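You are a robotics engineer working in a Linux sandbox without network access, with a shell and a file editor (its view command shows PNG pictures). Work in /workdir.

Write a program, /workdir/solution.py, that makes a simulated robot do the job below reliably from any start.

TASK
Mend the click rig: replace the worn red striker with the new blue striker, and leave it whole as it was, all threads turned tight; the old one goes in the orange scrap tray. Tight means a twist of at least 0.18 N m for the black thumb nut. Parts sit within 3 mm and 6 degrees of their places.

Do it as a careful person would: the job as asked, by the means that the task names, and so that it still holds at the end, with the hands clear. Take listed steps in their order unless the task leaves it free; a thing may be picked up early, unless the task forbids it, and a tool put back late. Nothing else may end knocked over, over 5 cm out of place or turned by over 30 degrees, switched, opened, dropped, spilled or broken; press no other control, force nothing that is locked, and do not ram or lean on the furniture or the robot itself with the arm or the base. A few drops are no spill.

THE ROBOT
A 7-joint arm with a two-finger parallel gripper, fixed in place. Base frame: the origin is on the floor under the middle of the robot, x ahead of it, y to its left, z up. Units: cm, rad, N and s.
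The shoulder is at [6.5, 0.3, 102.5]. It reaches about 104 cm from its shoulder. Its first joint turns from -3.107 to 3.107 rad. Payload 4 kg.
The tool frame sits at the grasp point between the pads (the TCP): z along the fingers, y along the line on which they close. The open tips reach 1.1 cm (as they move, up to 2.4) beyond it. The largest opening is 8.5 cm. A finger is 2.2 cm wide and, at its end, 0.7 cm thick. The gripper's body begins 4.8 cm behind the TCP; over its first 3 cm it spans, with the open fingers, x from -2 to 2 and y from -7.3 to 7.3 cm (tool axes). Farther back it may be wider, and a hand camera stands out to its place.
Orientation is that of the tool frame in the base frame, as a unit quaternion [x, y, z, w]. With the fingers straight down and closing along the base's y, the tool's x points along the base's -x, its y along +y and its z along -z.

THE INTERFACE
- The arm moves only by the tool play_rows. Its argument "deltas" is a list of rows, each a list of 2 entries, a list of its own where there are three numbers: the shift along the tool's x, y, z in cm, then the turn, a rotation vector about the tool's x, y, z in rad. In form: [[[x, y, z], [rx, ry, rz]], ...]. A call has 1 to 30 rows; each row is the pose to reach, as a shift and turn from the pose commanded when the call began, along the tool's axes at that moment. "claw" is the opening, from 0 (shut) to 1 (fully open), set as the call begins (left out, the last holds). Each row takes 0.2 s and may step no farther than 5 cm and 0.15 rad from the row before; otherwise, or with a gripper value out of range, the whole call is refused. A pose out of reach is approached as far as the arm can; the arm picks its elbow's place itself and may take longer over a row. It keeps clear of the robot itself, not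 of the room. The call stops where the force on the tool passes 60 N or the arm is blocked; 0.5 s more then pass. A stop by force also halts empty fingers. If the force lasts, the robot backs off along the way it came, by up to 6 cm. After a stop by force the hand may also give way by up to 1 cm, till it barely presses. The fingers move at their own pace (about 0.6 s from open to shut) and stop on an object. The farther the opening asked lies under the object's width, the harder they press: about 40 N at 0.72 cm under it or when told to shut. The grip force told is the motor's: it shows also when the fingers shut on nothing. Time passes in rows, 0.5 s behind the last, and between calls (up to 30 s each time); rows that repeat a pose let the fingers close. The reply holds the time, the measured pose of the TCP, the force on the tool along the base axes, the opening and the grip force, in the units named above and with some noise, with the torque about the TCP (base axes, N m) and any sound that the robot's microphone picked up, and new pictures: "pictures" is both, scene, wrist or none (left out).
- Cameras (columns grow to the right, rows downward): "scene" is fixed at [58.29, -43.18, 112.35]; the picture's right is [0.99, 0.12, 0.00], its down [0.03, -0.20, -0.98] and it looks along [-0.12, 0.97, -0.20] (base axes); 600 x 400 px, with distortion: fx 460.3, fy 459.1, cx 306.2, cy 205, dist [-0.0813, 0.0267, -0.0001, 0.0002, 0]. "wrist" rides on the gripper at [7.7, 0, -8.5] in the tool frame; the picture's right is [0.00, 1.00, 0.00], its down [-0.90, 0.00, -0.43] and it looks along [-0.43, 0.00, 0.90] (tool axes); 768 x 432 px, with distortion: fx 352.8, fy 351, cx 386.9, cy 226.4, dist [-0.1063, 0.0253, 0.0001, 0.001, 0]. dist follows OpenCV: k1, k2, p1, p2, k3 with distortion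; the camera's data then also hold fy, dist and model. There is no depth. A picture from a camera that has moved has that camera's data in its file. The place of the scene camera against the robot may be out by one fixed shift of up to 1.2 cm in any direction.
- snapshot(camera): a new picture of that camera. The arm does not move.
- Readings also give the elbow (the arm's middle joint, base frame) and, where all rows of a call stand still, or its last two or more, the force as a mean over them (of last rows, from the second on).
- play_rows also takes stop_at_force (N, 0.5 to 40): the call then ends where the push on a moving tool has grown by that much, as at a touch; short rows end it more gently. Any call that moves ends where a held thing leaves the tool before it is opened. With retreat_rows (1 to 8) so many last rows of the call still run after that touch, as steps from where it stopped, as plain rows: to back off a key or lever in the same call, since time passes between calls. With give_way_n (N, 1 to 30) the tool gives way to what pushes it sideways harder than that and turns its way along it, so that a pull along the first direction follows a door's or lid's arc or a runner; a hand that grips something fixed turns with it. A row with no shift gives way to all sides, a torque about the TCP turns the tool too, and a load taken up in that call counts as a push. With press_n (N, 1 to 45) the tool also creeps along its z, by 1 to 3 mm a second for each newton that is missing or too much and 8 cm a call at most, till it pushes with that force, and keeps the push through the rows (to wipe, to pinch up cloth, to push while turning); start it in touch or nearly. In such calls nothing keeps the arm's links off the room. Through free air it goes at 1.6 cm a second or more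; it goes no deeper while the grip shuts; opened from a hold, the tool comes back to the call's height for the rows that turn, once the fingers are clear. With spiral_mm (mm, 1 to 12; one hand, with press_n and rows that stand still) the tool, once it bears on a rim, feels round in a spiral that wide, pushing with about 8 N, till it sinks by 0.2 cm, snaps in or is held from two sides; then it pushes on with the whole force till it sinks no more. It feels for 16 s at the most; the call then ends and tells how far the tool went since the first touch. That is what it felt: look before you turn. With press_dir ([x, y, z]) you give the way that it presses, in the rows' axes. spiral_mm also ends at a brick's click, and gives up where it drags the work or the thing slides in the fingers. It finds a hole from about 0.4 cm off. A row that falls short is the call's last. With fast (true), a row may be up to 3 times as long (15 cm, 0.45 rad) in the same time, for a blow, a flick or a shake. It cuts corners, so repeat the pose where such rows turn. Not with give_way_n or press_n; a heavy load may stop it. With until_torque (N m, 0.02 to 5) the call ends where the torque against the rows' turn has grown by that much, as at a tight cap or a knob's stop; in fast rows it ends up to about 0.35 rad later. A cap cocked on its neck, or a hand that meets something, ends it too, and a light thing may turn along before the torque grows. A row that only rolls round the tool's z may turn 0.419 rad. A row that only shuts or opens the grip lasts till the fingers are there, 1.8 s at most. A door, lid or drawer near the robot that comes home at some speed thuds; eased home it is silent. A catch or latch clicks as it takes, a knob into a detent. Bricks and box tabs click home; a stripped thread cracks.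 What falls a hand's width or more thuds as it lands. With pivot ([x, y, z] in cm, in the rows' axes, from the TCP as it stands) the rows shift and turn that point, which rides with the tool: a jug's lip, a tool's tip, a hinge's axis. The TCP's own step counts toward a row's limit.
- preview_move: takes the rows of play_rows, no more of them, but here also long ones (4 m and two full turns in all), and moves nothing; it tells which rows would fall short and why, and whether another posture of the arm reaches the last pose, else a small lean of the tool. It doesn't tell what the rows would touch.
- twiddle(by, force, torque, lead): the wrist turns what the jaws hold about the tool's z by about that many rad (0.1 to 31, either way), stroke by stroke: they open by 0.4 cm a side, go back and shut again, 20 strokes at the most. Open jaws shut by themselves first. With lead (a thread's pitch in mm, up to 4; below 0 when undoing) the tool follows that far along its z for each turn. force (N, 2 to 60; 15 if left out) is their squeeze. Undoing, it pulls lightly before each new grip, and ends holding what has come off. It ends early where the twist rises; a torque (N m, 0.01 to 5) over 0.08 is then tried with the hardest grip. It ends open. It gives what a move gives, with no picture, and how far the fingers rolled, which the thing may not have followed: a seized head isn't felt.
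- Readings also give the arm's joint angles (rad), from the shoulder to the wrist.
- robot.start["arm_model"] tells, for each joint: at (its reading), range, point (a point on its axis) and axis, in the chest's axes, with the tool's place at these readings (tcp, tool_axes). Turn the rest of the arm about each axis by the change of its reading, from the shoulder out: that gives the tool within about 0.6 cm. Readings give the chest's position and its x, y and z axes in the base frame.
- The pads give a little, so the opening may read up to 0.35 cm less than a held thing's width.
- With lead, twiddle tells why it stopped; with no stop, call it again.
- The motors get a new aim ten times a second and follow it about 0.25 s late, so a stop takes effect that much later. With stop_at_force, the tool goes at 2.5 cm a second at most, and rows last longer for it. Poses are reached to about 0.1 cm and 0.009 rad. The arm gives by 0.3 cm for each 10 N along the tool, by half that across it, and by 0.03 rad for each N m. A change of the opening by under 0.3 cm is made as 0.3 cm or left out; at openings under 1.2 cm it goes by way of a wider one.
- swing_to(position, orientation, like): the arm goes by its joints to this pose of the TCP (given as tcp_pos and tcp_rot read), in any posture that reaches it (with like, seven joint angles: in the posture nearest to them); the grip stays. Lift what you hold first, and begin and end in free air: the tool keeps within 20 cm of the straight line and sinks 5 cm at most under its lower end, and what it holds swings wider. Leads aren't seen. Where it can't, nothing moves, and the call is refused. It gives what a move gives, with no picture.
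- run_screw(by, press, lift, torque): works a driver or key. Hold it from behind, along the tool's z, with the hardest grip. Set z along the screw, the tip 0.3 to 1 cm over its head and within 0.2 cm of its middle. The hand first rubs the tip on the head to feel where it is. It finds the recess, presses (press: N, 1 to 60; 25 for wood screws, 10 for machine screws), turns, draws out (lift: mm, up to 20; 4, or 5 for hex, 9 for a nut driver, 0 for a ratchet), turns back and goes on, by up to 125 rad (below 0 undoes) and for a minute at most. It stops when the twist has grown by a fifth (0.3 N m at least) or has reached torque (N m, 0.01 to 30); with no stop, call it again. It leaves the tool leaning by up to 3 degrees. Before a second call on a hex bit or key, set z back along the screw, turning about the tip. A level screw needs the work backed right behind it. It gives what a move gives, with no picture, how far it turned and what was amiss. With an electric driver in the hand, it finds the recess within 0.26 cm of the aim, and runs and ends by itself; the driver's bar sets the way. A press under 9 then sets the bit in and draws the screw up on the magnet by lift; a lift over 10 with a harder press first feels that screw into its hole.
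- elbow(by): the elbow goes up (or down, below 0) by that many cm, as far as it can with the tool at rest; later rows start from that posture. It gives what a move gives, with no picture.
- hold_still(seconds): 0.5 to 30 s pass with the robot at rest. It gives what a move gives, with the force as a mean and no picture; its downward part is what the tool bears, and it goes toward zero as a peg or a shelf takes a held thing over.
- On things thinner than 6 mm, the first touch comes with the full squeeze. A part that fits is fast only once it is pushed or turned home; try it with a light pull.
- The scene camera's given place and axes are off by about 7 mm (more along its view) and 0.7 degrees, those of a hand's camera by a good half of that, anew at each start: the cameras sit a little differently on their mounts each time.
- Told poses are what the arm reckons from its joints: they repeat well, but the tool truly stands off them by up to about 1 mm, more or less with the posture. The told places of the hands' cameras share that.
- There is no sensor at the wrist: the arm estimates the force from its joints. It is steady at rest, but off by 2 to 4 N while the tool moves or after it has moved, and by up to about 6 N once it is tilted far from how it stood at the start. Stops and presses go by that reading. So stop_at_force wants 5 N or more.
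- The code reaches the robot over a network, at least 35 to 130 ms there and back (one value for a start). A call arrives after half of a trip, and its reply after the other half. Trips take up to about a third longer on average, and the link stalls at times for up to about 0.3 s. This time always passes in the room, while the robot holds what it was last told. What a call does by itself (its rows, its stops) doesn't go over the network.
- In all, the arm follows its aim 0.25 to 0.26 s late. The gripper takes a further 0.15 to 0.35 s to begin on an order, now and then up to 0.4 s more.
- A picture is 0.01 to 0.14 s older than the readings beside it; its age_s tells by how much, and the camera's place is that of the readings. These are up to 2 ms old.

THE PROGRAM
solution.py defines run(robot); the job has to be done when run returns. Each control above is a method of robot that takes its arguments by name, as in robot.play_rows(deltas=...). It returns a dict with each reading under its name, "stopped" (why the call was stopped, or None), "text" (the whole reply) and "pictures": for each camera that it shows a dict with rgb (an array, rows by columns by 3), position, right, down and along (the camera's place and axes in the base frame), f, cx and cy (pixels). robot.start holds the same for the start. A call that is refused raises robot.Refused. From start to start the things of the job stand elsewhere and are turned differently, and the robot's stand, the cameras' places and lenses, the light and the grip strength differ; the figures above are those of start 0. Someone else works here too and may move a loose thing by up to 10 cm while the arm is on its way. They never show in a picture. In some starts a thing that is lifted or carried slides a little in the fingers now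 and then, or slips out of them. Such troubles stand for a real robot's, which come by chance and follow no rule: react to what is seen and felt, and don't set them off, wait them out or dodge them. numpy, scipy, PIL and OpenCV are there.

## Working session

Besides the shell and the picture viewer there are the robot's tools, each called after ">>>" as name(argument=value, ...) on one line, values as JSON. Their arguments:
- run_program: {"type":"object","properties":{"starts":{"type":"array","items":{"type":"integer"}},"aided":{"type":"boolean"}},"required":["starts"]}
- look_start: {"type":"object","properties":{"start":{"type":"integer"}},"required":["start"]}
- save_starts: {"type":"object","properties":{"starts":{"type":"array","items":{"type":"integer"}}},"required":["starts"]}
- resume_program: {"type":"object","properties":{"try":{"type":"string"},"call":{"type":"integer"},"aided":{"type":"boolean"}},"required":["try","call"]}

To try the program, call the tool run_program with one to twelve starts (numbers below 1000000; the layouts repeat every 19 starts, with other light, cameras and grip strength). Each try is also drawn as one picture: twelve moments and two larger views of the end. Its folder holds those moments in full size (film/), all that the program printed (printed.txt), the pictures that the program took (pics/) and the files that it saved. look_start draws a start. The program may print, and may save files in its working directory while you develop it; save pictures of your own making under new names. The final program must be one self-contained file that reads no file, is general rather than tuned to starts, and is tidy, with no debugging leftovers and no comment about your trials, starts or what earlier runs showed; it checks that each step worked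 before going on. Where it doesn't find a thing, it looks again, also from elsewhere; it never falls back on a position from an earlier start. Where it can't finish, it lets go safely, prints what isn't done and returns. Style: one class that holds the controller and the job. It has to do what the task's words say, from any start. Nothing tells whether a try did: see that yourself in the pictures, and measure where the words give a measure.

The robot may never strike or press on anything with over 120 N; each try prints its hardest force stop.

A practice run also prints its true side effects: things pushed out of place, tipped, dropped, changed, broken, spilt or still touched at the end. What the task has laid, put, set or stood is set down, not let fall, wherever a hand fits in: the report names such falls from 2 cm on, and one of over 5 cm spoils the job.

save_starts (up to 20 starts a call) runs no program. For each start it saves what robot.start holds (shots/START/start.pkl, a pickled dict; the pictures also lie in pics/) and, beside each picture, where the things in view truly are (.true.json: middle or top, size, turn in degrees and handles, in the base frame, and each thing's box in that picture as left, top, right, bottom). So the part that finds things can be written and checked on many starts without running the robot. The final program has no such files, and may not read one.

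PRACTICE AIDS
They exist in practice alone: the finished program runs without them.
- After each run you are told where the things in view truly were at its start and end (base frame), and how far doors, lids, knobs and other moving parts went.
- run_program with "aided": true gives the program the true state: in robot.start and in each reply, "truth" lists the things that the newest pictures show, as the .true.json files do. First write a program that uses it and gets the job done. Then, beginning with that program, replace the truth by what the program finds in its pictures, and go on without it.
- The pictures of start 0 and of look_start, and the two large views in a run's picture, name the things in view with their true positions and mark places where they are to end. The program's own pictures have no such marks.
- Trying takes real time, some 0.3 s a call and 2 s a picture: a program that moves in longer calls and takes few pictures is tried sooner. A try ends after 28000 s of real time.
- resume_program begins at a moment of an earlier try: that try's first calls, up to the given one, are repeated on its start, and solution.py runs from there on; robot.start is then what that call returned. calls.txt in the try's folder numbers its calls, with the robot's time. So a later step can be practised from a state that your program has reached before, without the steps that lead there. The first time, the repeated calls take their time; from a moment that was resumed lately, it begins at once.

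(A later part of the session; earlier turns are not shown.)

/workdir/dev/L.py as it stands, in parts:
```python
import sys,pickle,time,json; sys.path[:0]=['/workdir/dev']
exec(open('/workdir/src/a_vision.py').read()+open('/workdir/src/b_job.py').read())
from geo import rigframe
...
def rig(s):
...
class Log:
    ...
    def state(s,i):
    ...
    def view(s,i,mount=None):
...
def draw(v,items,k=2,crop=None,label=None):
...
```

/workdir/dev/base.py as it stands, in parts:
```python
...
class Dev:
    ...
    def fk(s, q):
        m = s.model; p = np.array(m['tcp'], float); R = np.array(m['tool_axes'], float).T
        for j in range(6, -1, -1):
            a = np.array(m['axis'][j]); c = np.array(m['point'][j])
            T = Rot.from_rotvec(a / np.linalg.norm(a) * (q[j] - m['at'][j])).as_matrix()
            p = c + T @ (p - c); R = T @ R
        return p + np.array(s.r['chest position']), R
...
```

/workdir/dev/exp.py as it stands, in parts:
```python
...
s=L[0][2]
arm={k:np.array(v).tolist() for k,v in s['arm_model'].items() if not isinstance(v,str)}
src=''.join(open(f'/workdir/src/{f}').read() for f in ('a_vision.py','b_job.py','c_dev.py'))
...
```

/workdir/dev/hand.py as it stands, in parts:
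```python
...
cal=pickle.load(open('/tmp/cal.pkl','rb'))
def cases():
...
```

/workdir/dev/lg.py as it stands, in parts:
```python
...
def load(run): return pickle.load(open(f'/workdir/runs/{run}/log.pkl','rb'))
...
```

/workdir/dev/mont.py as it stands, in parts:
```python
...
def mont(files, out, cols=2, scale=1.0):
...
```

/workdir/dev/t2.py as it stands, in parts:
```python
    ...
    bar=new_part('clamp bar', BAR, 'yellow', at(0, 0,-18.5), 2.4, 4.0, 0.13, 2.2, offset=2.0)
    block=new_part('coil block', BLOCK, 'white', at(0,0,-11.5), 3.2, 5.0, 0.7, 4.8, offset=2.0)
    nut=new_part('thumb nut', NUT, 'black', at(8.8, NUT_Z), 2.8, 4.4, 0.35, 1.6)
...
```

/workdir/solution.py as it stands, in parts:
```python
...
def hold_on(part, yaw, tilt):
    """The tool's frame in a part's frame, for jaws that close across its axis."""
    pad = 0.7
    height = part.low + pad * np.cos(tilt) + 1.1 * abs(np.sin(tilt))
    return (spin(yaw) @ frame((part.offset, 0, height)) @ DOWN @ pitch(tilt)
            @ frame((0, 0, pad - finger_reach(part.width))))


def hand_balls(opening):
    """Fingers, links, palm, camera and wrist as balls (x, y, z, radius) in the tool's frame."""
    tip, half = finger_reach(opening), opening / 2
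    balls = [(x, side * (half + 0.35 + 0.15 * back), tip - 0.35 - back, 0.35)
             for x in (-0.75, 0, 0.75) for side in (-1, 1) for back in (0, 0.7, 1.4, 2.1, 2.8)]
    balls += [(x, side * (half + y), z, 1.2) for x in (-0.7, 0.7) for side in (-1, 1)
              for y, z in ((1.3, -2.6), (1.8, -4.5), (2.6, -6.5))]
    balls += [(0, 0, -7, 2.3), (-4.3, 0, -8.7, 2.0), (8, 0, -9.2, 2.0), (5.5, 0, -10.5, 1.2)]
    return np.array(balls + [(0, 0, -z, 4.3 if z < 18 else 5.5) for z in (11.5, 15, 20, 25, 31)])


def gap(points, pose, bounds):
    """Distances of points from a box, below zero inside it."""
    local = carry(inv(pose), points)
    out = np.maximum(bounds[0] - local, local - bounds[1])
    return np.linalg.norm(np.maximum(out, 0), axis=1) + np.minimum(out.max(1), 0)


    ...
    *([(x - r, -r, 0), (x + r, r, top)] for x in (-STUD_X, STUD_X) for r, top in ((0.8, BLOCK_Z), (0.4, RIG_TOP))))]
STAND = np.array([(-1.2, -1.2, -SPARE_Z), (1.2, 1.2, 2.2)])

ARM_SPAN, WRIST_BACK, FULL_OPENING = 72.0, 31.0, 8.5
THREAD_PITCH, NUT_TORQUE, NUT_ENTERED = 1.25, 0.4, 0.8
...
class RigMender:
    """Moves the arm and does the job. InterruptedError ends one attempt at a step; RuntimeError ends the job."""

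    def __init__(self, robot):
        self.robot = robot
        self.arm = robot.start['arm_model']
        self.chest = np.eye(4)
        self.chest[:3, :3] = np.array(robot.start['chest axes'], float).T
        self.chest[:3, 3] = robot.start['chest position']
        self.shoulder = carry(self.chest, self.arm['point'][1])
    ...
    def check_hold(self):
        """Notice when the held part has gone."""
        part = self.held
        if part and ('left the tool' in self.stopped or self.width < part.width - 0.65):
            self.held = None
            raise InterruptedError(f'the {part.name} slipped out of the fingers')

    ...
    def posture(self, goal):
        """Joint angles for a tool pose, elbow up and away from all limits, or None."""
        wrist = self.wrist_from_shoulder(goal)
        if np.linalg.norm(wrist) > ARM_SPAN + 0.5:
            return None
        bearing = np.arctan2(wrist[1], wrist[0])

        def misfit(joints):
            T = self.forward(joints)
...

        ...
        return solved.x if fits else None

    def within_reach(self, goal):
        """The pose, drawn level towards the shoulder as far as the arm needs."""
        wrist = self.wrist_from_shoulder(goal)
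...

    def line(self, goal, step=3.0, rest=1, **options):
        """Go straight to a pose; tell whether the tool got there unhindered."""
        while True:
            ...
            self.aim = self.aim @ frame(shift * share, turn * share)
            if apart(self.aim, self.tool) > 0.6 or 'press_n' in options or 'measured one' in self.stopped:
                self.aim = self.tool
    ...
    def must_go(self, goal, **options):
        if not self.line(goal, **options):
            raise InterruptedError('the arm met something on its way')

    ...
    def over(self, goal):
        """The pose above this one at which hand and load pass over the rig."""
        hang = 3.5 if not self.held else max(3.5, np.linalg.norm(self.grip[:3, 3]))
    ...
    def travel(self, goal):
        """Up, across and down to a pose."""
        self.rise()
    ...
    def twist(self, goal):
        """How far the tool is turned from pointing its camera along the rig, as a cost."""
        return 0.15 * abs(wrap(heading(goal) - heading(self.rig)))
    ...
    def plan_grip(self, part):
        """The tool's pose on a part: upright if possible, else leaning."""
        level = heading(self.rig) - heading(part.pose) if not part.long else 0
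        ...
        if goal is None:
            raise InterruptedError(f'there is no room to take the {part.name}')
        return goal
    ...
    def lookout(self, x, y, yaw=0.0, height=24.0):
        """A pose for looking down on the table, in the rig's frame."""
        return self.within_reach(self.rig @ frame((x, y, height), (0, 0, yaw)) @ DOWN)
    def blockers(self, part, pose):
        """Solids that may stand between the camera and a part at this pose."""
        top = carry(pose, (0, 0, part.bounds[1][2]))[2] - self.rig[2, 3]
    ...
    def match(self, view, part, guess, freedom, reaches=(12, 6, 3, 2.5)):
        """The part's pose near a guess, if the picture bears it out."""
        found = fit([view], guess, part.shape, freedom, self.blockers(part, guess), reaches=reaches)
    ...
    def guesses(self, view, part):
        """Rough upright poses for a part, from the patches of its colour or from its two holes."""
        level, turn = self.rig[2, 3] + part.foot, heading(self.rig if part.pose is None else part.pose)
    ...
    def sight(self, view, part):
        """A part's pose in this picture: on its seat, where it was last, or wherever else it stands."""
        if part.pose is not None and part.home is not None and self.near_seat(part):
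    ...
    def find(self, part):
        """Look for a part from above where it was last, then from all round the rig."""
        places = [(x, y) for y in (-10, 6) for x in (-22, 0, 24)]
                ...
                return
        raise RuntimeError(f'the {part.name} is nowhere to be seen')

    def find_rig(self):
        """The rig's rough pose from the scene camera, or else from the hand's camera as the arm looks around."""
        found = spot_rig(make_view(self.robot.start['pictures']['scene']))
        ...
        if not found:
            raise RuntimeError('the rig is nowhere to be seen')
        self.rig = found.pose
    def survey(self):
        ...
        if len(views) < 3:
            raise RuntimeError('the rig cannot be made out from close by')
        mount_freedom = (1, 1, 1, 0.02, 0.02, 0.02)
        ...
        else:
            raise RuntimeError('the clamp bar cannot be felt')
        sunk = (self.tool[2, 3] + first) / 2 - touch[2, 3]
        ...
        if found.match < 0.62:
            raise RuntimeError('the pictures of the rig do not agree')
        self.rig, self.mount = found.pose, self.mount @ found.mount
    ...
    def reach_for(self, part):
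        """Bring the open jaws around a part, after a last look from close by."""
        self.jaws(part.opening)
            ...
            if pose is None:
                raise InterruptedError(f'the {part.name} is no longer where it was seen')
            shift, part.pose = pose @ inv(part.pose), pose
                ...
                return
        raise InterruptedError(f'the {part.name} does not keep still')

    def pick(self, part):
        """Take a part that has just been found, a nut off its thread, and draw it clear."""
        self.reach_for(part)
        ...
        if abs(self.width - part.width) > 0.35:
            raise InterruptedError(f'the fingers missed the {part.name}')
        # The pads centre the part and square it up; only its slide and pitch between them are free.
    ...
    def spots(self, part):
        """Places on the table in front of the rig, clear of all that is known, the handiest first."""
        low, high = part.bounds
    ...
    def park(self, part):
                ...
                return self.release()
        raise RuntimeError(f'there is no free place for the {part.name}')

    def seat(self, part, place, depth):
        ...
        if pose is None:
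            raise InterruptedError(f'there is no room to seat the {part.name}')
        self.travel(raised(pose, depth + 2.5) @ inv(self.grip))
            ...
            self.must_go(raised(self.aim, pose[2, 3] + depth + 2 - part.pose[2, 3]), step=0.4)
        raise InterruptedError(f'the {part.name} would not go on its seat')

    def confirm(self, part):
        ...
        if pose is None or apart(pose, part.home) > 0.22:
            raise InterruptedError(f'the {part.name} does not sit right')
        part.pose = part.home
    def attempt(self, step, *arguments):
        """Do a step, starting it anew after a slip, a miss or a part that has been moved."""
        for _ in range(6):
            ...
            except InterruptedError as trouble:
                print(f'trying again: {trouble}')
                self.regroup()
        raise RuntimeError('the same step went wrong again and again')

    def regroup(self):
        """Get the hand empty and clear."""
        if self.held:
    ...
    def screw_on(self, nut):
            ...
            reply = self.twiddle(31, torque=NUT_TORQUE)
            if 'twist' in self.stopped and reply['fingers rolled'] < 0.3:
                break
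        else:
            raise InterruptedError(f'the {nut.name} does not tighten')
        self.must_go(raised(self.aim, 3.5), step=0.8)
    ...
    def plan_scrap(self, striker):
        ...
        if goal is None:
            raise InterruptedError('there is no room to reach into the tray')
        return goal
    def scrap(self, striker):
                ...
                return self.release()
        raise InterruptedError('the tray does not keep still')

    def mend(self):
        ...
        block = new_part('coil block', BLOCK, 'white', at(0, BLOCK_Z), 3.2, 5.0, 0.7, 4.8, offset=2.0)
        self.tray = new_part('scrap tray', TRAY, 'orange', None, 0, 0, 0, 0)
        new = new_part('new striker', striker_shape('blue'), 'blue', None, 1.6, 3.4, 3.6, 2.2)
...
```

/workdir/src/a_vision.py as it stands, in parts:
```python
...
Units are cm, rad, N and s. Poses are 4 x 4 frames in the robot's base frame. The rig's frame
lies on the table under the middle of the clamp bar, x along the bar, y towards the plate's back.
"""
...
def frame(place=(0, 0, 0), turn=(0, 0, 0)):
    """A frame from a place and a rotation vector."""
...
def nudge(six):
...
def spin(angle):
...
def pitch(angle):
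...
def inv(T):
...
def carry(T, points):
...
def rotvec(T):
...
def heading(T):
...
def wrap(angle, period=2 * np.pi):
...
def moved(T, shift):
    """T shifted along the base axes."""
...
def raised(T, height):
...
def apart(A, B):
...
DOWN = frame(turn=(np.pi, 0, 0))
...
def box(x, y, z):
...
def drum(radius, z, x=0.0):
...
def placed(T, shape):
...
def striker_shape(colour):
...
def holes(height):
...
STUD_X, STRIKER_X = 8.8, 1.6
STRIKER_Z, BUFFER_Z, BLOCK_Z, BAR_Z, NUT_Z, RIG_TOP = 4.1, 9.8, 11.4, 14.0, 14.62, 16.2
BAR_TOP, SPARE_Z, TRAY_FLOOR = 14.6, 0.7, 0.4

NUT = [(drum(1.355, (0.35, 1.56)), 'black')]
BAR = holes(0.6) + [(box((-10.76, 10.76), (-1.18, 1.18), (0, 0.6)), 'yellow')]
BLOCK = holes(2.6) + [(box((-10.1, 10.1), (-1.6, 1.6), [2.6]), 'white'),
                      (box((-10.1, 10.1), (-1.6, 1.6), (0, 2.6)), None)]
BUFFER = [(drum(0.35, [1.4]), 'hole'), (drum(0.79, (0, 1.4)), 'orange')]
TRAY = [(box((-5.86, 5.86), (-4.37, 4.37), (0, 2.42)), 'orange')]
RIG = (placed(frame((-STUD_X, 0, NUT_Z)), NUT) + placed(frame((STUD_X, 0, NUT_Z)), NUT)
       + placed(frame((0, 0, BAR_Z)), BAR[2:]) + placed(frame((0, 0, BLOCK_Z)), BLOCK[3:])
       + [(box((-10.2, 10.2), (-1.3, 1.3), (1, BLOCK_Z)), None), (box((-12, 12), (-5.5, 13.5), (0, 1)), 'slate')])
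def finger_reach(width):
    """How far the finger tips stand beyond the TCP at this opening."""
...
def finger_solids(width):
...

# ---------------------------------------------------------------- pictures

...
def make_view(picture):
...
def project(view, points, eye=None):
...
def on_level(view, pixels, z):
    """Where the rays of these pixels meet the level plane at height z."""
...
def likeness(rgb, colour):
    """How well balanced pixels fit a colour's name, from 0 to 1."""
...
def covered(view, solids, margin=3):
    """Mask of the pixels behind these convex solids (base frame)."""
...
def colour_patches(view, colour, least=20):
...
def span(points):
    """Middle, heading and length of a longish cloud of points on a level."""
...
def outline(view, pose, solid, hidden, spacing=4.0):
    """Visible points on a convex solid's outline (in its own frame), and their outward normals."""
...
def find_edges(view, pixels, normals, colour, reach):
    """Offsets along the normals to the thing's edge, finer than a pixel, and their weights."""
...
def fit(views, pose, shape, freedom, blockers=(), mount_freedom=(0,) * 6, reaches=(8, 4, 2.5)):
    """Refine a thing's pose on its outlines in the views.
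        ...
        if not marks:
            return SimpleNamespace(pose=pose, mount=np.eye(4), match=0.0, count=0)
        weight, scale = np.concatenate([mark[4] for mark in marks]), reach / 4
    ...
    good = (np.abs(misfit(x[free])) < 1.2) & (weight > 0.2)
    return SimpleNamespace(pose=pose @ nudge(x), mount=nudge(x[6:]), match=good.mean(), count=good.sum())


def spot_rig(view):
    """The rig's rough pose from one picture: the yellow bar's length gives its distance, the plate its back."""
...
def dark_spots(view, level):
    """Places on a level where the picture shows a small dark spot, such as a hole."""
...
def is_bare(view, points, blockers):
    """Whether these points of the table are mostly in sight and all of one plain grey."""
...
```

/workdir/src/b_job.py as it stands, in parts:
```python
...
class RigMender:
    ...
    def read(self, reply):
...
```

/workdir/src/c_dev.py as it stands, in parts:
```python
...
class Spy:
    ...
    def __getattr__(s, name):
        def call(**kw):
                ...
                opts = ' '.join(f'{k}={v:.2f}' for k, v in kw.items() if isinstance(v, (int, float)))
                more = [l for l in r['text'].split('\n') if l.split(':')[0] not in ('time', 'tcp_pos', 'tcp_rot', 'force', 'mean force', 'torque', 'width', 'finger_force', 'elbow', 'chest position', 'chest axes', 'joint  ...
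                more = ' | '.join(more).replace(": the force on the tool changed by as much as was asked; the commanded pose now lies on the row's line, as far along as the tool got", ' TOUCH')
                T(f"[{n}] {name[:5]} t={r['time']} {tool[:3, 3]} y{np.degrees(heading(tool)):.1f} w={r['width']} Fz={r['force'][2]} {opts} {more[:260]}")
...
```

```bash
cd /workdir; cat > dev/shape.py <<'E'
exec(open('/workdir/dev/hand.py').read())
B={'nut':(lambda p:[(drum(p[3],[p[4]]),'hole'),(drum(p[0],(p[1],p[2])),'black')],[1.355,0.35,1.56,0.42,1.56],0.78),
   'buffer':(lambda p:[(drum(p[3],[p[4]]),'hole'),(drum(p[0],(p[1],p[2])),'orange')],[0.79,0,1.4,0.35,1.4],0.7),
   'block':(lambda p:[(drum(p[2],[2.6],x),'hole') for x in(-8.8,8.8)]+[(box((-p[0],p[0]),(-p[1],p[1]),[2.6]),'white'),(box((-10.1,10.1),(-1.6,1.6),(0,2.6)),None)],[10.1,1.6,0.47],1.3),
   'bar':(lambda p:[(drum(p[2],[0.6],x),'hole') for x in(-8.8,8.8)]+[(box((-p[0],p[0]),(-p[1],p[1]),(0,0.6)),'yellow')],[10.76,1.18,0.47],0.3)}
data={}
for l,i,step,name,g,c,v in cases():
    k=name.split()[-1]
    if k in B and step!='pick' and c is not None and abs(c[0]-g[0])<0.7 and not(l.start==122 and i==96) and not (k=='nut' and i>320):
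        data.setdefault((k,'hand'),[]).append((v,v.tool@frame((c[0],0,c[2]))@DOWN,[]))
for run in sorted(glob.glob('runs/011_*')):
    l=Log(run.split('/')[1]); l.rig,l.mount=cal[l.start]; tr=open(run+'/trace.txt').read()
    for name,i in re.findall(r'--- pick (.*)\n(?:\[.*\n)*?\[(\d+)\] snap',tr):
        k=name.split()[-1]
        if k not in B: continue
        v=l.view(int(i)); ts=[t for t in v.truth if 'centre' in t and k in t['name'] and t['tilt']<2]
        if not ts: continue
        t=min(ts,key=lambda t:np.linalg.norm(t['centre']-v.tool[:3,3]))
        if np.linalg.norm((t['centre']-v.tool[:3,3])[:2])>2.5: continue
        z=t['centre'][2]; z0=0 if z<77 else {'nut':14.6,'bar':14,'block':11.4,'buffer':9.8}[k]
        if k=='nut' and z0: continue
        P=frame(np.r_[t['centre'][:2],75+z0]+l.rig[:3,3]-l.true[:3,3],(0,0,np.radians(t['yaw'])))
        data.setdefault((k,'free'),[]).append((v,P,[carry(l.rig,drum(0.4,(14,16.2),x)) for x in(-8.8,8.8)]))
for (k,w),cs in data.items():
    build,p0,_=B[k]; p=np.array(p0,float); d=np.zeros((len(cs),3))
    for reach in (8,4,3):
        M=[]
        for n,(v,P,bl) in enumerate(cs):
            Q=P@frame(d[n]); hid=covered(v,v.hand+bl)
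            for j,(s,col) in enumerate(build(p)):
                if not col: continue
                pts,nr=outline(v,Q,s,hid)
                if not len(pts): continue
                px=project(v,carry(Q,pts)); o,wt=find_edges(v,px,nr,col,reach)
                M.append((n,j,nr,o-(project(v,carry(Q,s))@nr.T).max(0)*-1,np.sqrt(wt)))
        def res(x):
            sh=build(x[:len(p)]); dd=x[len(p):].reshape(-1,3)
            return np.concatenate([wt*((project(cs[n][0],carry(cs[n][1]@frame(dd[n]),sh[j][0]))@nr.T).max(0)-goal) for n,j,nr,goal,wt in M]+[dd.ravel()/0.04,(x[:len(p)]-p0)/0.3])
        x=least_squares(res,np.r_[p,d.ravel()],loss='soft_l1',max_nfev=8,diff_step=None).x; p=x[:len(p)]; d=x[len(p):].reshape(-1,3)
    print(k,w,len(cs),np.round(p,3).tolist(),'mean d',d.mean(0),'sd',d.std(0))
E
time python3 dev/shape.py
```

```text
nut hand 35 [1.358, 0.47, 1.558, 0.414, 1.574] mean d [ 0.    0.01 -0.  ] sd [0.03 0.03 0.03]
bar hand 14 [10.775, 1.177, 0.484] mean d [-0.04  0.    0.01] sd [0.03 0.04 0.05]
block hand 15 [10.075, 1.568, 0.483] mean d [-0.03 -0.01  0.01] sd [0.03 0.04 0.07]
buffer hand 16 [0.77, -0.105, 1.389, 0.348, 1.367] mean d [ 0.    0.02 -0.  ] sd [0.04 0.03 0.02]
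bar free 11 [10.76, 1.182, 0.471] mean d [-0.   -0.   -0.06] sd [0.04 0.02 0.02]
block free 11 [10.087, 1.587, 0.471] mean d [-0.02  0.   -0.07] sd [0.02 0.02 0.04]
buffer free 11 [0.796, -0.044, 1.419, 0.347, 1.431] mean d [ 0.    0.02 -0.  ] sd [0.03 0.02 0.01]
nut free 11 [1.348, 0.421, 1.601, 0.412, 1.587] mean d [ 0.   -0.03  0.  ] sd [0.04 0.04 0.02]
real	0m15.407s
user	0m21.560s
sys	0m0.847s
```

```bash
cd /workdir; cat > /tmp/a.py <<'E'
exec(open('/workdir/dev/L.py').read())
import glob
P=[];Z=[]
for run in sorted(glob.glob('runs/011_*')):
    l=Log(run.split('/')[1]); aim=None; prev=None
    for i,(n,kw,r) in enumerate(l.L):
        if n in('snapshot','start'): continue
        tool=l.state(i)[0]
        if n=='swing_to': aim=frame(kw['position'],Rotation.from_quat(kw['orientation']).as_rotvec()); prev=None; continue
        if n=='twiddle' or 'press_n' in kw: aim=None
        if aim is None: continue
        d=kw['deltas'][-1]; aim=aim@frame(d[0],d[1]); e=(tool-aim)[:2,3]
        down=d[0][2]>0.5 and np.hypot(*d[0][:2])<0.15
        if prev is not None and down and 'stop_at_force' in kw: P.append([*prev,*e,r['stopped'] is not None])
        if prev is not None and np.linalg.norm(d[0])<1e-6 and not r['stopped']: Z.append([*prev,*e])
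        prev=e if down or np.linalg.norm(d[0])<1e-6 else None
        if r['stopped']: aim=None
for nm,A in (('free',np.array([p for p in P if not p[4]])),('touch',np.array([p for p in P if p[4]])),('still',np.array(Z))):
    print(nm,len(A),'sd',A[:,:4].std(0).round(3).tolist(),'mean',A[:,:4].mean(0),'corr',[round(np.corrcoef(A[:,k],A[:,k+2])[0,1],2) for k in(0,1)])
l=Log('012_start128'); ims=[]
for i in (3,5,8,14): 
    v=l.view(i); ims.append(draw(v,[],3,(327,250,447,370),f'{i} w{v.width}'))
mont(ims,'v/a.png',4)
E
python3 /tmp/a.py
```

```text
free 109 sd [0.029, 0.031, 0.026, 0.025] mean [-0. -0.  0. -0.] corr [np.float64(0.11), np.float64(0.41)]
touch 61 sd [0.029, 0.023, 0.029, 0.026] mean [-0.   -0.    0.02  0.  ] corr [np.float64(0.4), np.float64(0.03)]
still 177 sd [0.026, 0.024, 0.026, 0.024] mean [ 0. -0.  0. -0.] corr [np.float64(0.92), np.float64(0.91)]
```

View /workdir/v/a.png

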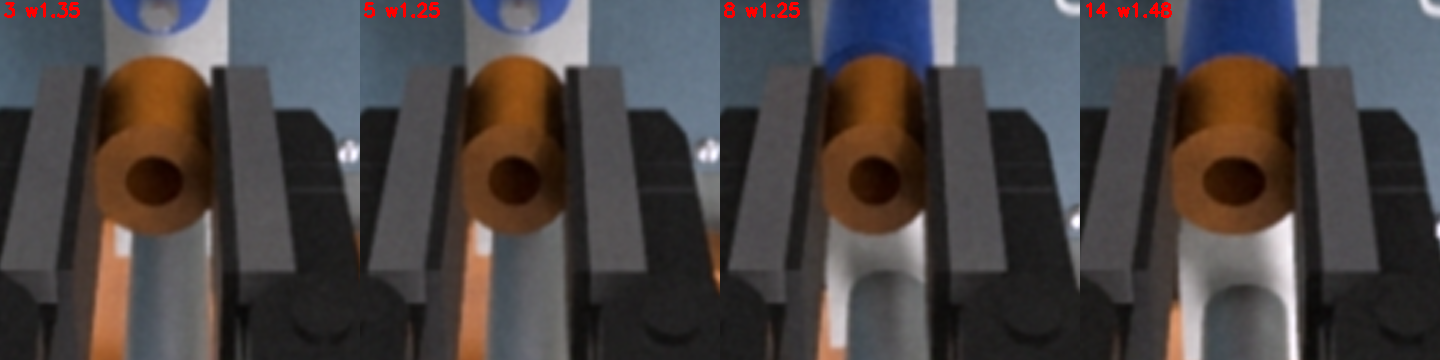

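```bash
cd /workdir; cp -r src dev/src_011; python3 - <<'E'
s=open('src/a_vision.py').read()
s=s.replace("NUT = [(drum(1.355, (0.35, 1.56)), 'black')]","NUT = [(drum(0.413, [1.58]), 'hole'), (drum(1.355, (0.45, 1.58)), 'black')]")
s=s.replace("""BLOCK = holes(2.6) + [(box((-10.1, 10.1), (-1.6, 1.6), [2.6]), 'white'),""","""BLOCK = holes(2.6) + [(box((-10.08, 10.08), (-1.575, 1.575), [2.6]), 'white'),""")
s=s.replace("(drum(0.79, (0, 1.4)), 'orange')","(drum(0.79, (-0.04, 1.4)), 'orange')")
s=s.replace("RIG = (placed(frame((-STUD_X, 0, NUT_Z)), NUT) + placed(frame((STUD_X, 0, NUT_Z)), NUT)","RIG = (placed(frame((-STUD_X, 0, NUT_Z)), NUT[1:]) + placed(frame((STUD_X, 0, NUT_Z)), NUT[1:])")
s=s.replace("match=0.0, count=0)","match=0.0, count=0, sought=0)")
s=s.replace("""    return SimpleNamespace(pose=pose @ nudge(x), mount=nudge(x[6:]), match=good.mean(), count=good.sum())""","""    return SimpleNamespace(pose=pose @ nudge(x), mount=nudge(x[6:]),
                           match=good.mean(), count=good.sum(), sought=len(good))""")
s=s.replace("STRIKER_Z, BUFFER_Z, BLOCK_Z, BAR_Z, NUT_Z, RIG_TOP = 4.1, 9.8, 11.4, 14.0, 14.62, 16.2","STRIKER_Z, BUFFER_Z, BLOCK_Z, BAR_Z, NUT_Z, RIG_TOP = 4.1, 9.8, 11.4, 14.0, 14.6, 16.2")
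open('src/a_vision.py','w').write(s)
E
cat > src/b_job.py <<'E'


# ---------------------------------------------------------------- parts and room

def new_part(name, shape, colour, width=0.0, opening=0.0, low=0.0, draw=0.0, squeeze=0.0, offset=0.0):
    """A loose thing, its frame in the middle of its foot.

    width, opening, squeeze: the jaws on it, around it and as asked (soft things are not gripped fully).
    low: the finger tips' height over its foot. draw: how deep it sits in or on its seat.
    offset: how far from its middle a long part is held, so that the camera sees one of its holes.
    Filled in later are pose (where it was last), home (its place in the rig), and where it may wait:
    in a socket, or else on the table near a spot. foot is its height over the table as it waits.
    """
    points = np.concatenate([solid for solid, _ in shape])
    return SimpleNamespace(name=name, shape=shape, colour=colour, bounds=(points.min(0), points.max(0)),
                           width=width, opening=opening, low=low, draw=draw, squeeze=squeeze, offset=offset,
                           long=offset > 0, pose=None, home=None, socket=None, spot=None, foot=0.0)


def hold_on(part, yaw, tilt):
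    """The tool's frame in a part's frame, for jaws that close across its axis."""
    height = part.low + PAD * np.cos(tilt) + 1.1 * abs(np.sin(tilt))
    return (spin(yaw) @ frame((part.offset, 0, height)) @ DOWN @ pitch(tilt)
            @ frame((0, 0, PAD - finger_reach(part.width))))


def squared(grip):
    """A part's frame in the tool's, as the pads leave it: they centre it, but it may slide and pitch between them."""
    turned = np.pi if grip[1, 1] > 0 else 0
    return frame((grip[0, 3], 0, grip[2, 3])) @ pitch(np.arctan2(-grip[0, 2], -grip[2, 2])) @ DOWN @ spin(turned)


def hand_balls(opening):
    """Fingers, links, palm, camera and wrist as balls (x, y, z, radius) in the tool's frame."""
    tip, half = finger_reach(opening), opening / 2
    balls = [(x, side * (half + 0.35 + 0.15 * back), tip - 0.35 - back, 0.35)
             for x in (-0.75, 0, 0.75) for side in (-1, 1) for back in (0, 0.7, 1.4, 2.1, 2.8)]
    balls += [(x, side * (half + y), z, 1.2) for x in (-0.7, 0.7) for side in (-1, 1)
              for y, z in ((1.3, -2.6), (1.8, -4.5), (2.6, -6.5))]
    balls += [(0, 0, -7, 2.3), (-4.3, 0, -8.7, 2.0), (8, 0, -9.2, 2.0), (5.5, 0, -10.5, 1.2)]
    return np.array(balls + [(0, 0, -z, 4.3 if z < 18 else 5.5) for z in (11.5, 15, 20, 25, 31)])


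def gap(points, pose, bounds):
    """Distances of points from a box, below zero inside it."""
    local = carry(inv(pose), points)
    out = np.maximum(bounds[0] - local, local - bounds[1])
    return np.linalg.norm(np.maximum(out, 0), axis=1) + np.minimum(out.max(1), 0)


# Boxes in the rig's frame that the hand keeps out of.
FIXTURES = [np.array(corners, float) for corners in (
    [(-90, -90, -9), (90, 90, 0)],          # table
    [(-90, 17, 0), (90, 90, 27)],           # instruction card
    [(-90, -3, 0), (-50, 90, 27)],          # next work place
    [(-12, -5.5, -1), (12, 13.5, 1)],       # plate
    [(-3.5, -3, 0), (3.5, 10, 5)],          # mouse
    [(-10.2, -1.3, 0), (10.2, 1.3, 6.3)],   # guide
    *([(x - r, -r, 0), (x + r, r, top)]     # posts and their studs
      for x in (-STUD_X, STUD_X) for r, top in ((0.8, BLOCK_Z), (0.4, RIG_TOP))))]
STAND = np.array([(-1.2, -1.2, -SPARE_Z), (1.2, 1.2, 2.2)])

ARM_SPAN, WRIST_BACK, FULL_OPENING, PAD = 72.0, 31.0, 8.5, 0.7
THREAD_PITCH, NUT_TORQUE, NUT_ENTERED = 1.25, 0.4, 0.8
ON_TABLE, ON_SEAT = (1.0, 1.0, 0, 0, 0, 0.15), (0.03, 0.03, 0.4, 0, 0, 0)

# Sideways shifts with which a part is offered to its seat: straight on, then in two rings around that.
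PROBES = [np.zeros(3)] * 2 + [radius * np.array([np.cos(turn), np.sin(turn), 0]) for radius, count in ((0.14, 6), (0.28, 10))
                              for turn in np.arange(count) * 2 * np.pi / count]


class RigMender:
    """Moves the arm and does the job. InterruptedError ends one attempt at a step; RuntimeError ends the job."""

    def __init__(self, robot):
        self.robot = robot
        self.arm = robot.start['arm_model']
        self.chest = np.eye(4)
        self.chest[:3, :3] = np.array(robot.start['chest axes'], float).T
        self.chest[:3, 3] = robot.start['chest position']
        self.shoulder = carry(self.chest, self.arm['point'][1])
        self.read(robot.start)
        self.aim = self.tool
        self.mount = np.eye(4)
        self.rig = self.held = self.grip = None

        self.nuts = [new_part(f'{side} thumb nut', NUT, 'black', 2.8, 4.4, 0.35, 1.6) for side in ('left', 'right')]
        self.bar = new_part('clamp bar', BAR, 'yellow', 2.4, 4.0, 0.13, 2.2, offset=2.0)
        self.block = new_part('coil block', BLOCK, 'white', 3.2, 5.0, 0.7, 4.8, offset=2.0)
        self.buffer, self.good_buffer = (new_part(name, BUFFER, 'orange', 1.6, 3.4, 0.25, 0.9, squeeze=0.8)
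                                         for name in ('buffer', 'other buffer'))
        self.worn, self.spare, self.good = (
            new_part(f'{name} striker', striker_shape(colour), colour, 1.6, 3.4, 3.6, 2.2)
            for name, colour in (('worn', 'red'), ('new', 'blue'), ('other', 'blue')))
        self.tray = new_part('scrap tray', TRAY, 'orange')
        self.parts = self.nuts + [self.bar, self.block, self.buffer, self.good_buffer,
                                  self.worn, self.spare, self.good, self.tray]

    # ------------------------------------------------------------ the arm

    def read(self, reply):
        self.tool = frame(reply['tcp_pos'], Rotation.from_quat(reply['tcp_rot']).as_rotvec())
        self.width = reply['width']
        self.stopped = reply.get('stopped') or ''

    def follow_load(self):
        """Keep the held part's pose up to date, and notice when it has gone."""
        part = self.held
        if part:
            part.pose = self.tool @ self.grip
            if 'left the tool' in self.stopped or self.width < part.width - 0.65:
                self.held = None
                raise InterruptedError(f'the {part.name} slipped out of the fingers')

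    def forward(self, joints):
        T = np.eye(4)
        T[:3, :3], T[:3, 3] = np.array(self.arm['tool_axes']).T, self.arm['tcp']
        for k in reversed(range(7)):
            turn = frame(self.arm['point'][k], np.array(self.arm['axis'][k]) * (joints[k] - self.arm['at'][k]))
            T = turn @ frame(-np.array(self.arm['point'][k])) @ T
        return self.chest @ T

    def wrist_from_shoulder(self, goal):
        return carry(goal, (0, 0, -WRIST_BACK)) - self.shoulder

    def posture(self, goal):
        """Joint angles for a tool pose, elbow up and away from all limits, or None."""
        wrist = self.wrist_from_shoulder(goal)
        if np.linalg.norm(wrist) > ARM_SPAN + 0.5:
            return None
        bearing = np.arctan2(wrist[1], wrist[0])

        def misfit(joints):
            T = self.forward(joints)
            return np.r_[T[:3, 3] - goal[:3, 3], 30 * rotvec(T @ inv(goal)), 3 * joints[2]]

        solved = least_squares(misfit, (bearing, 0.6, 0, 1.3, 0, 1.2, wrap(heading(goal) - bearing)), method='lm')
        low, high = np.array(self.arm['range']).T
        fits = solved.cost < 0.01 and np.all((solved.x > low + 0.08) & (solved.x < high - 0.08)) and solved.x[5] > 0.3
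        return solved.x if fits else None

    def within_reach(self, goal):
        """The pose, drawn level towards the shoulder as far as the arm needs."""
        wrist = self.wrist_from_shoulder(goal)
        room = np.sqrt(max(ARM_SPAN ** 2 - wrist[2] ** 2, 0)) / np.hypot(*wrist[:2])
        return moved(goal, np.r_[wrist[:2] * min(room - 1, 0), 0])

    def line(self, goal, step=3.0, rest=1, **options):
        """Go straight to a pose; tell whether the tool got there unhindered."""
        while True:
            way = inv(self.aim) @ goal
            shift, turn = way[:3, 3], rotvec(way)
            count = int(np.ceil(max(np.linalg.norm(shift) / step, np.linalg.norm(turn) / 0.12, 1)))
            shares = [k / count for k in range(1, min(count, 30 - rest) + 1)]
            shares += [1.0] * rest if shares[-1] == 1 else []
            rows = [[(shift * share).tolist(), (turn * share).tolist()] for share in shares]
            self.read(self.robot.play_rows(deltas=rows, **options))
            share = shares[-1]
            if "row's line" in self.stopped:
                share = (inv(self.aim) @ self.tool)[:3, 3] @ shift / max(shift @ shift, 1e-9)
            self.aim = self.aim @ frame(shift * share, turn * share)
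            if apart(self.aim, self.tool) > 0.6 or 'measured one' in self.stopped:
                self.aim = self.tool
            self.follow_load()
            if self.stopped or share == 1:
                return not self.stopped

    def must_go(self, goal, **options):
        if not self.line(goal, **options):
            raise InterruptedError('the arm met something on its way')

    def swing(self, goal):
        """Go to a pose by the joints; tell whether the arm had a way there."""
        joints = self.posture(goal)
        if joints is None:
            return False
        try:
            self.read(self.robot.swing_to(position=goal[:3, 3].tolist(), like=joints.tolist(),
                                          orientation=Rotation.from_matrix(goal[:3, :3]).as_quat().tolist()))
        except self.robot.Refused:
            return False
        self.aim = self.tool if self.stopped else goal
        self.follow_load()
        if self.stopped:
            raise InterruptedError('the arm met something on its way')
        return True

    def over(self, goal):
        """The pose above this one at which hand and load pass over the rig."""
        hang = 3.5 if not self.held else max(3.5, np.linalg.norm(self.grip[:3, 3]))
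        return self.within_reach(raised(goal, max(self.rig[2, 3] + RIG_TOP + hang + 3 - goal[2, 3], 0)))

    def cross_to(self, goal):
        """Rise and swing over a pose, by way of an upright hand if need be; tell whether the arm had a way."""
        above = self.over(self.aim)
        if above[2, 3] > self.aim[2, 3] + 0.3:
            self.must_go(above, rest=0)
        above = self.over(goal)
        upright = self.within_reach(frame(above[:3, 3], (0, 0, heading(above))) @ DOWN)
        return self.swing(above) or (self.swing(upright) and self.swing(above))

    def travel(self, goal):
        """Up, across and down to a pose."""
        if not self.cross_to(goal):
            raise InterruptedError('the arm has no way to a pose')
        if apart(goal, self.aim) > 0.01:
            self.must_go(goal, step=2.0)
        else:
            self.read(self.robot.hold_still(seconds=0.5))

    def jaws(self, width):
        self.line(self.aim, rest=0, claw=width / FULL_OPENING)

    def feel(self, goal, force=6):
        """Creep towards a pose; tell whether something was touched on the way."""
        return not self.line(goal, step=0.2, rest=0, stop_at_force=force)

    def twiddle(self, angle, **options):
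        """Turn a nut along its thread; give how far the fingers rolled."""
        reply = self.robot.twiddle(by=angle, lead=np.copysign(THREAD_PITCH, angle), force=30, **options)
        self.read(reply)
        self.aim = self.tool
        return reply['fingers rolled']

    # ------------------------------------------------------------ room for the hand

    def known(self, *but):
        """The things whose poses are known, but for these."""
        return [part for part in self.parts if part.pose is not None and not any(part is other for other in but)]

    def obstacles(self, *but):
        boxes = [(self.rig, bounds) for bounds in FIXTURES] + [(part.pose, part.bounds) for part in self.known(*but)]
        return boxes + ([] if self.spare.socket is None else [(self.spare.socket, STAND)])

    def ranked(self, options, opening, boxes, lift):
        """Of (cost, tool pose) options, those that the arm can reach and rise from, the roomiest first."""
        balls, free = hand_balls(opening), []
        for cost, goal in options:
            points = carry(goal, balls[:, :3])
            room = np.array([(gap(points, pose, bounds) - balls[:, 3]).min() for pose, bounds in boxes])
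            if room.min() > -0.15:
                free.append((cost + (np.maximum(1 - room, 0) ** 2).sum(), len(free), goal))
        for _, _, goal in sorted(free):
            if all(self.posture(pose) is not None for pose in (goal, raised(goal, lift), self.over(goal))):
                yield goal

    def twist(self, goal):
        """How far the tool is turned from pointing its camera along the rig, as a cost."""
        return 0.15 * abs(wrap(heading(goal) - heading(self.rig)))

    def plan_grip(self, part):
        """The tool's pose on a part: upright if possible, else leaning."""
        if part.long:
            holds = [(0, 0), (np.pi, 0)]
        else:
            holds = product(heading(self.rig) - heading(part.pose) + np.arange(24) * np.pi / 12, (0, 0.25, 0.4))
        goals = [(tilt, part.pose @ hold_on(part, yaw, tilt)) for yaw, tilt in holds]
        options = [(6 * tilt + self.twist(goal), goal) for tilt, goal in goals]
        for goal in self.ranked(options, part.opening, self.obstacles(part), 5):
            return goal
        raise InterruptedError(f'there is no room to take the {part.name}')

    def plan_place(self, part, place):
        """The held part's pose at a place, a round one turned so that the hand has room; or None."""
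        goals = [place @ spin(yaw) @ inv(self.grip) for yaw in np.arange(1 if part.long else 24) * np.pi / 12]
        options = [(self.twist(goal), goal) for goal in goals]
        for goal in self.ranked(options, part.opening, self.obstacles(part), part.draw + 1):
            return goal @ self.grip
        return None

    def plan_scrap(self):
        """Tool poses that put the held striker's tip on the tray's floor while it leans far over."""
        options = []
        for yaw, lean in product(np.arange(24) * np.pi / 12, (0.7, 0.9, 1.05)):
            pose = self.tray.pose @ spin(yaw) @ frame((3, 0, TRAY_FLOOR + 0.25)) @ pitch(-lean)
            options.append((np.sin(yaw) ** 2 - 3 * lean, pose @ inv(self.grip)))
        return self.ranked(options, self.worn.opening, self.obstacles(self.worn, self.tray), 4)

    # ------------------------------------------------------------ seeing

    def look(self):
        view = make_view(self.robot.snapshot(camera='wrist')['pictures']['wrist'])
        view.eye = view.told @ self.mount
        view.hand = [carry(self.tool, solid) for solid in finger_solids(self.width)]
        return view

    def lookout(self, x, y, yaw=0.0, height=24.0):
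        """A pose for looking down on the table, in the rig's frame."""
        return self.within_reach(self.rig @ frame((x, y, height), (0, 0, yaw)) @ DOWN)

    def blockers(self, part, pose):
        """Solids that may stand between the camera and a part at this pose."""
        top = carry(pose, (0, 0, part.bounds[1][2]))[2] - self.rig[2, 3]
        studs = [carry(self.rig, drum(0.4 if top > BLOCK_Z else 0.8, (top, RIG_TOP), x)) for x in (-STUD_X, STUD_X)]
        solids = [carry(other.pose, solid) for other in self.known(part, self.tray)
                  for solid, colour in other.shape if colour != 'hole']
        return (studs if top < RIG_TOP - 0.5 else []) + [
            solid for solid in solids if solid[:, 2].max() > self.rig[2, 3] + top - 0.3]

    def match(self, view, part, guess, freedom):
        """The part's pose near a guess, if the picture bears it out."""
        shape = NUT[1:] if part.shape is NUT and freedom is ON_SEAT else part.shape
        freedom = freedom[:5] + (freedom[5] if part.bounds[1][0] > 2 else 0,)
        found = fit([view], guess, shape, freedom, self.blockers(part, guess), reaches=(12, 6, 3, 2.5))
        return found.pose if found.match > 0.6 and found.count >= (40 if part.long else 10) else None

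    def levels(self, part):
        """What a part may stand on, the highest first: (pose, bounds, height of its top)."""
        boxes = [(other.pose, other.bounds, other.bounds[1][2]) for other in self.known(part) if other.long]
        boxes += [(self.tray.pose, self.tray.bounds, TRAY_FLOOR)] if self.tray.pose is not None else []
        boxes = [] if part.bounds[1][0] > 2 else boxes
        boxes += [(self.rig, FIXTURES[3], FIXTURES[3][1, 2]), (self.rig, WORK_PLACE, 0.0)]
        return sorted(((pose, bounds, pose[2, 3] + top) for pose, bounds, top in boxes), key=lambda box: -box[2])

    def guesses(self, view, part):
        """Rough upright poses for a part, from the patches of its colour or from its two holes."""
        turn, size = heading(self.rig if part.pose is None else part.pose), part.bounds[1] - part.bounds[0]
        for pose, bounds, level in self.levels(part):
            level += part.foot
            if part.colour == 'white':
                found = [span(np.array(pair)) for pair in combinations(dark_spots(view, level + size[2]), 2)]
                found = [entry for entry in found if abs(entry[2] - 2 * STUD_X) < 0.7]
            else:
                middle = np.mean([solid[:, 2].mean() for solid, colour in part.shape if colour == part.colour])
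                found = [span(on_level(view, patch, level + middle)) for patch in colour_patches(view, part.colour)]
                found = [entry for entry in found if 0.6 * size[0] < entry[2] < 1.5 * np.linalg.norm(size)]
            for place, yaw, _ in found:
                local = carry(inv(pose), place)[:2]
                if np.all((local > bounds[0][:2]) & (local < bounds[1][:2])):
                    yaw = turn + wrap(yaw - turn, np.pi) if size[0] > 1.2 * size[1] else turn
                    yield frame((place[0], place[1], level), (0, 0, yaw))

    def near_seat(self, part):
        if part.pose is None or part.home is None:
            return False
        x, y, z = (inv(part.home) @ part.pose)[:3, 3]
        return np.hypot(x, y) < 1.0 and z > -1

    def sight(self, view, part):
        """A part's pose in this picture: on its seat, where it was last, or wherever else it stands."""
        if self.near_seat(part):
            for height in np.arange(0, part.draw + 0.1, 0.8):
                pose = self.match(view, part, raised(part.home, height), ON_SEAT)
                if pose is not None:
                    return part.home if apart(pose, part.home) < 0.22 else pose
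        guesses = list(self.guesses(view, part))
        if part.pose is not None:
            guesses.sort(key=lambda guess: apart(guess, part.pose))
            if not self.near_seat(part):
                x, y, z = part.pose[:3, 3]
                level = self.rig[2, 3] + part.foot
                guesses.insert(0, frame((x, y, z if abs(z - level - 1) < 0.1 else level), (0, 0, heading(part.pose))))
        for guess in guesses[:8]:
            pose = self.match(view, part, guess, ON_TABLE)
            if pose is not None and not any(other.shape is part.shape and apart(other.pose, pose) < 1.2
                                            for other in self.known(part)):
                return pose
        return None

    def find(self, part):
        """Look for a part from above where it was last, then from all round the rig."""
        places = [(x, y) for y in (-17, -6, 6) for x in (-24, -8, 8, 24)]
        if part.pose is not None:
            x, y, _ = (inv(self.rig) @ part.pose)[:3, 3]
            places = [(x + 2, y), (x + 9, y - 5)] + sorted(places, key=lambda p: np.hypot(p[0] - x, p[1] - y))
        for k, (x, y) in enumerate(places):
            if not self.cross_to(self.lookout(x, y, height=24 if k == 0 else 29)):
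                continue
            if k > 0 and not self.held:
                self.jaws(FULL_OPENING)
            self.read(self.robot.hold_still(seconds=0.5))
            pose = self.sight(self.look(), part)
            if pose is not None:
                part.pose = pose
                return
        raise RuntimeError(f'the {part.name} is nowhere to be seen')

    def see_grip(self):
        """Measure how the held part lies in the fingers; False if the picture shows it nowhere near as thought."""
        part, view = self.held, self.look()
        pads = frame((0, 0, finger_reach(part.width) - PAD))
        squash = np.diag([1, min(self.width / part.width, 1) if part.squeeze else 1, 1, 1])
        shape, blockers = placed(squash @ inv(pads) @ self.grip, part.shape), self.blockers(part, part.pose)
        start = self.tool @ pads

        def measure(guess, sink, tip):
            return fit([view], guess, shape, (0.3, 0.03, sink, 0, tip, 0.01 * part.long), blockers, reaches=(14, 7, 3, 2.5))

        kept = measure(start, 0, 0)
        if kept.sought < 12:
            return True
        slid = kept
        for x, z, tip in SLIDES:
            slid = max(slid, measure(start @ frame((x, 0, z)) @ pitch(tip), 0.3, 0.05), key=lambda found: found.match)
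            if slid.match > 0.8:
                break
        if slid.match < 0.6:
            return False
        corners = np.concatenate([solid for solid, _ in shape])
        differs = np.linalg.norm(carry(slid.pose, corners) - carry(kept.pose, corners), axis=1).max() > 0.2
        found = slid if differs or kept.match < 0.6 else kept
        self.grip = squared(inv(self.tool) @ found.pose @ inv(pads) @ self.grip)
        part.pose = self.tool @ self.grip
        return True

    def find_rig(self):
        """The rig's rough pose from the scene camera, or else from the hand's camera as the arm looks around."""
        found = spot_rig(make_view(self.robot.start['pictures']['scene']))
        for bearing in (0, 0.8, -0.8, 1.6, -1.6):
            if not found and self.swing(moved(spin(bearing) @ frame((45, 0, 10)) @ DOWN, self.shoulder)):
                scene = make_view(self.robot.snapshot(camera='scene')['pictures']['scene'])
                found = spot_rig(scene) or spot_rig(self.look())
        if not found:
            raise RuntimeError('the rig is nowhere to be seen')
        self.rig = found.pose

    def touch_bar(self):
        """How much higher the clamp bar's top is felt than it was seen."""
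        self.jaws(0)
        top, heights = self.rig @ frame((0, 0, BAR_TOP + finger_reach(0))) @ DOWN, []
        self.must_go(raised(top, 3))
        for _ in range(4):
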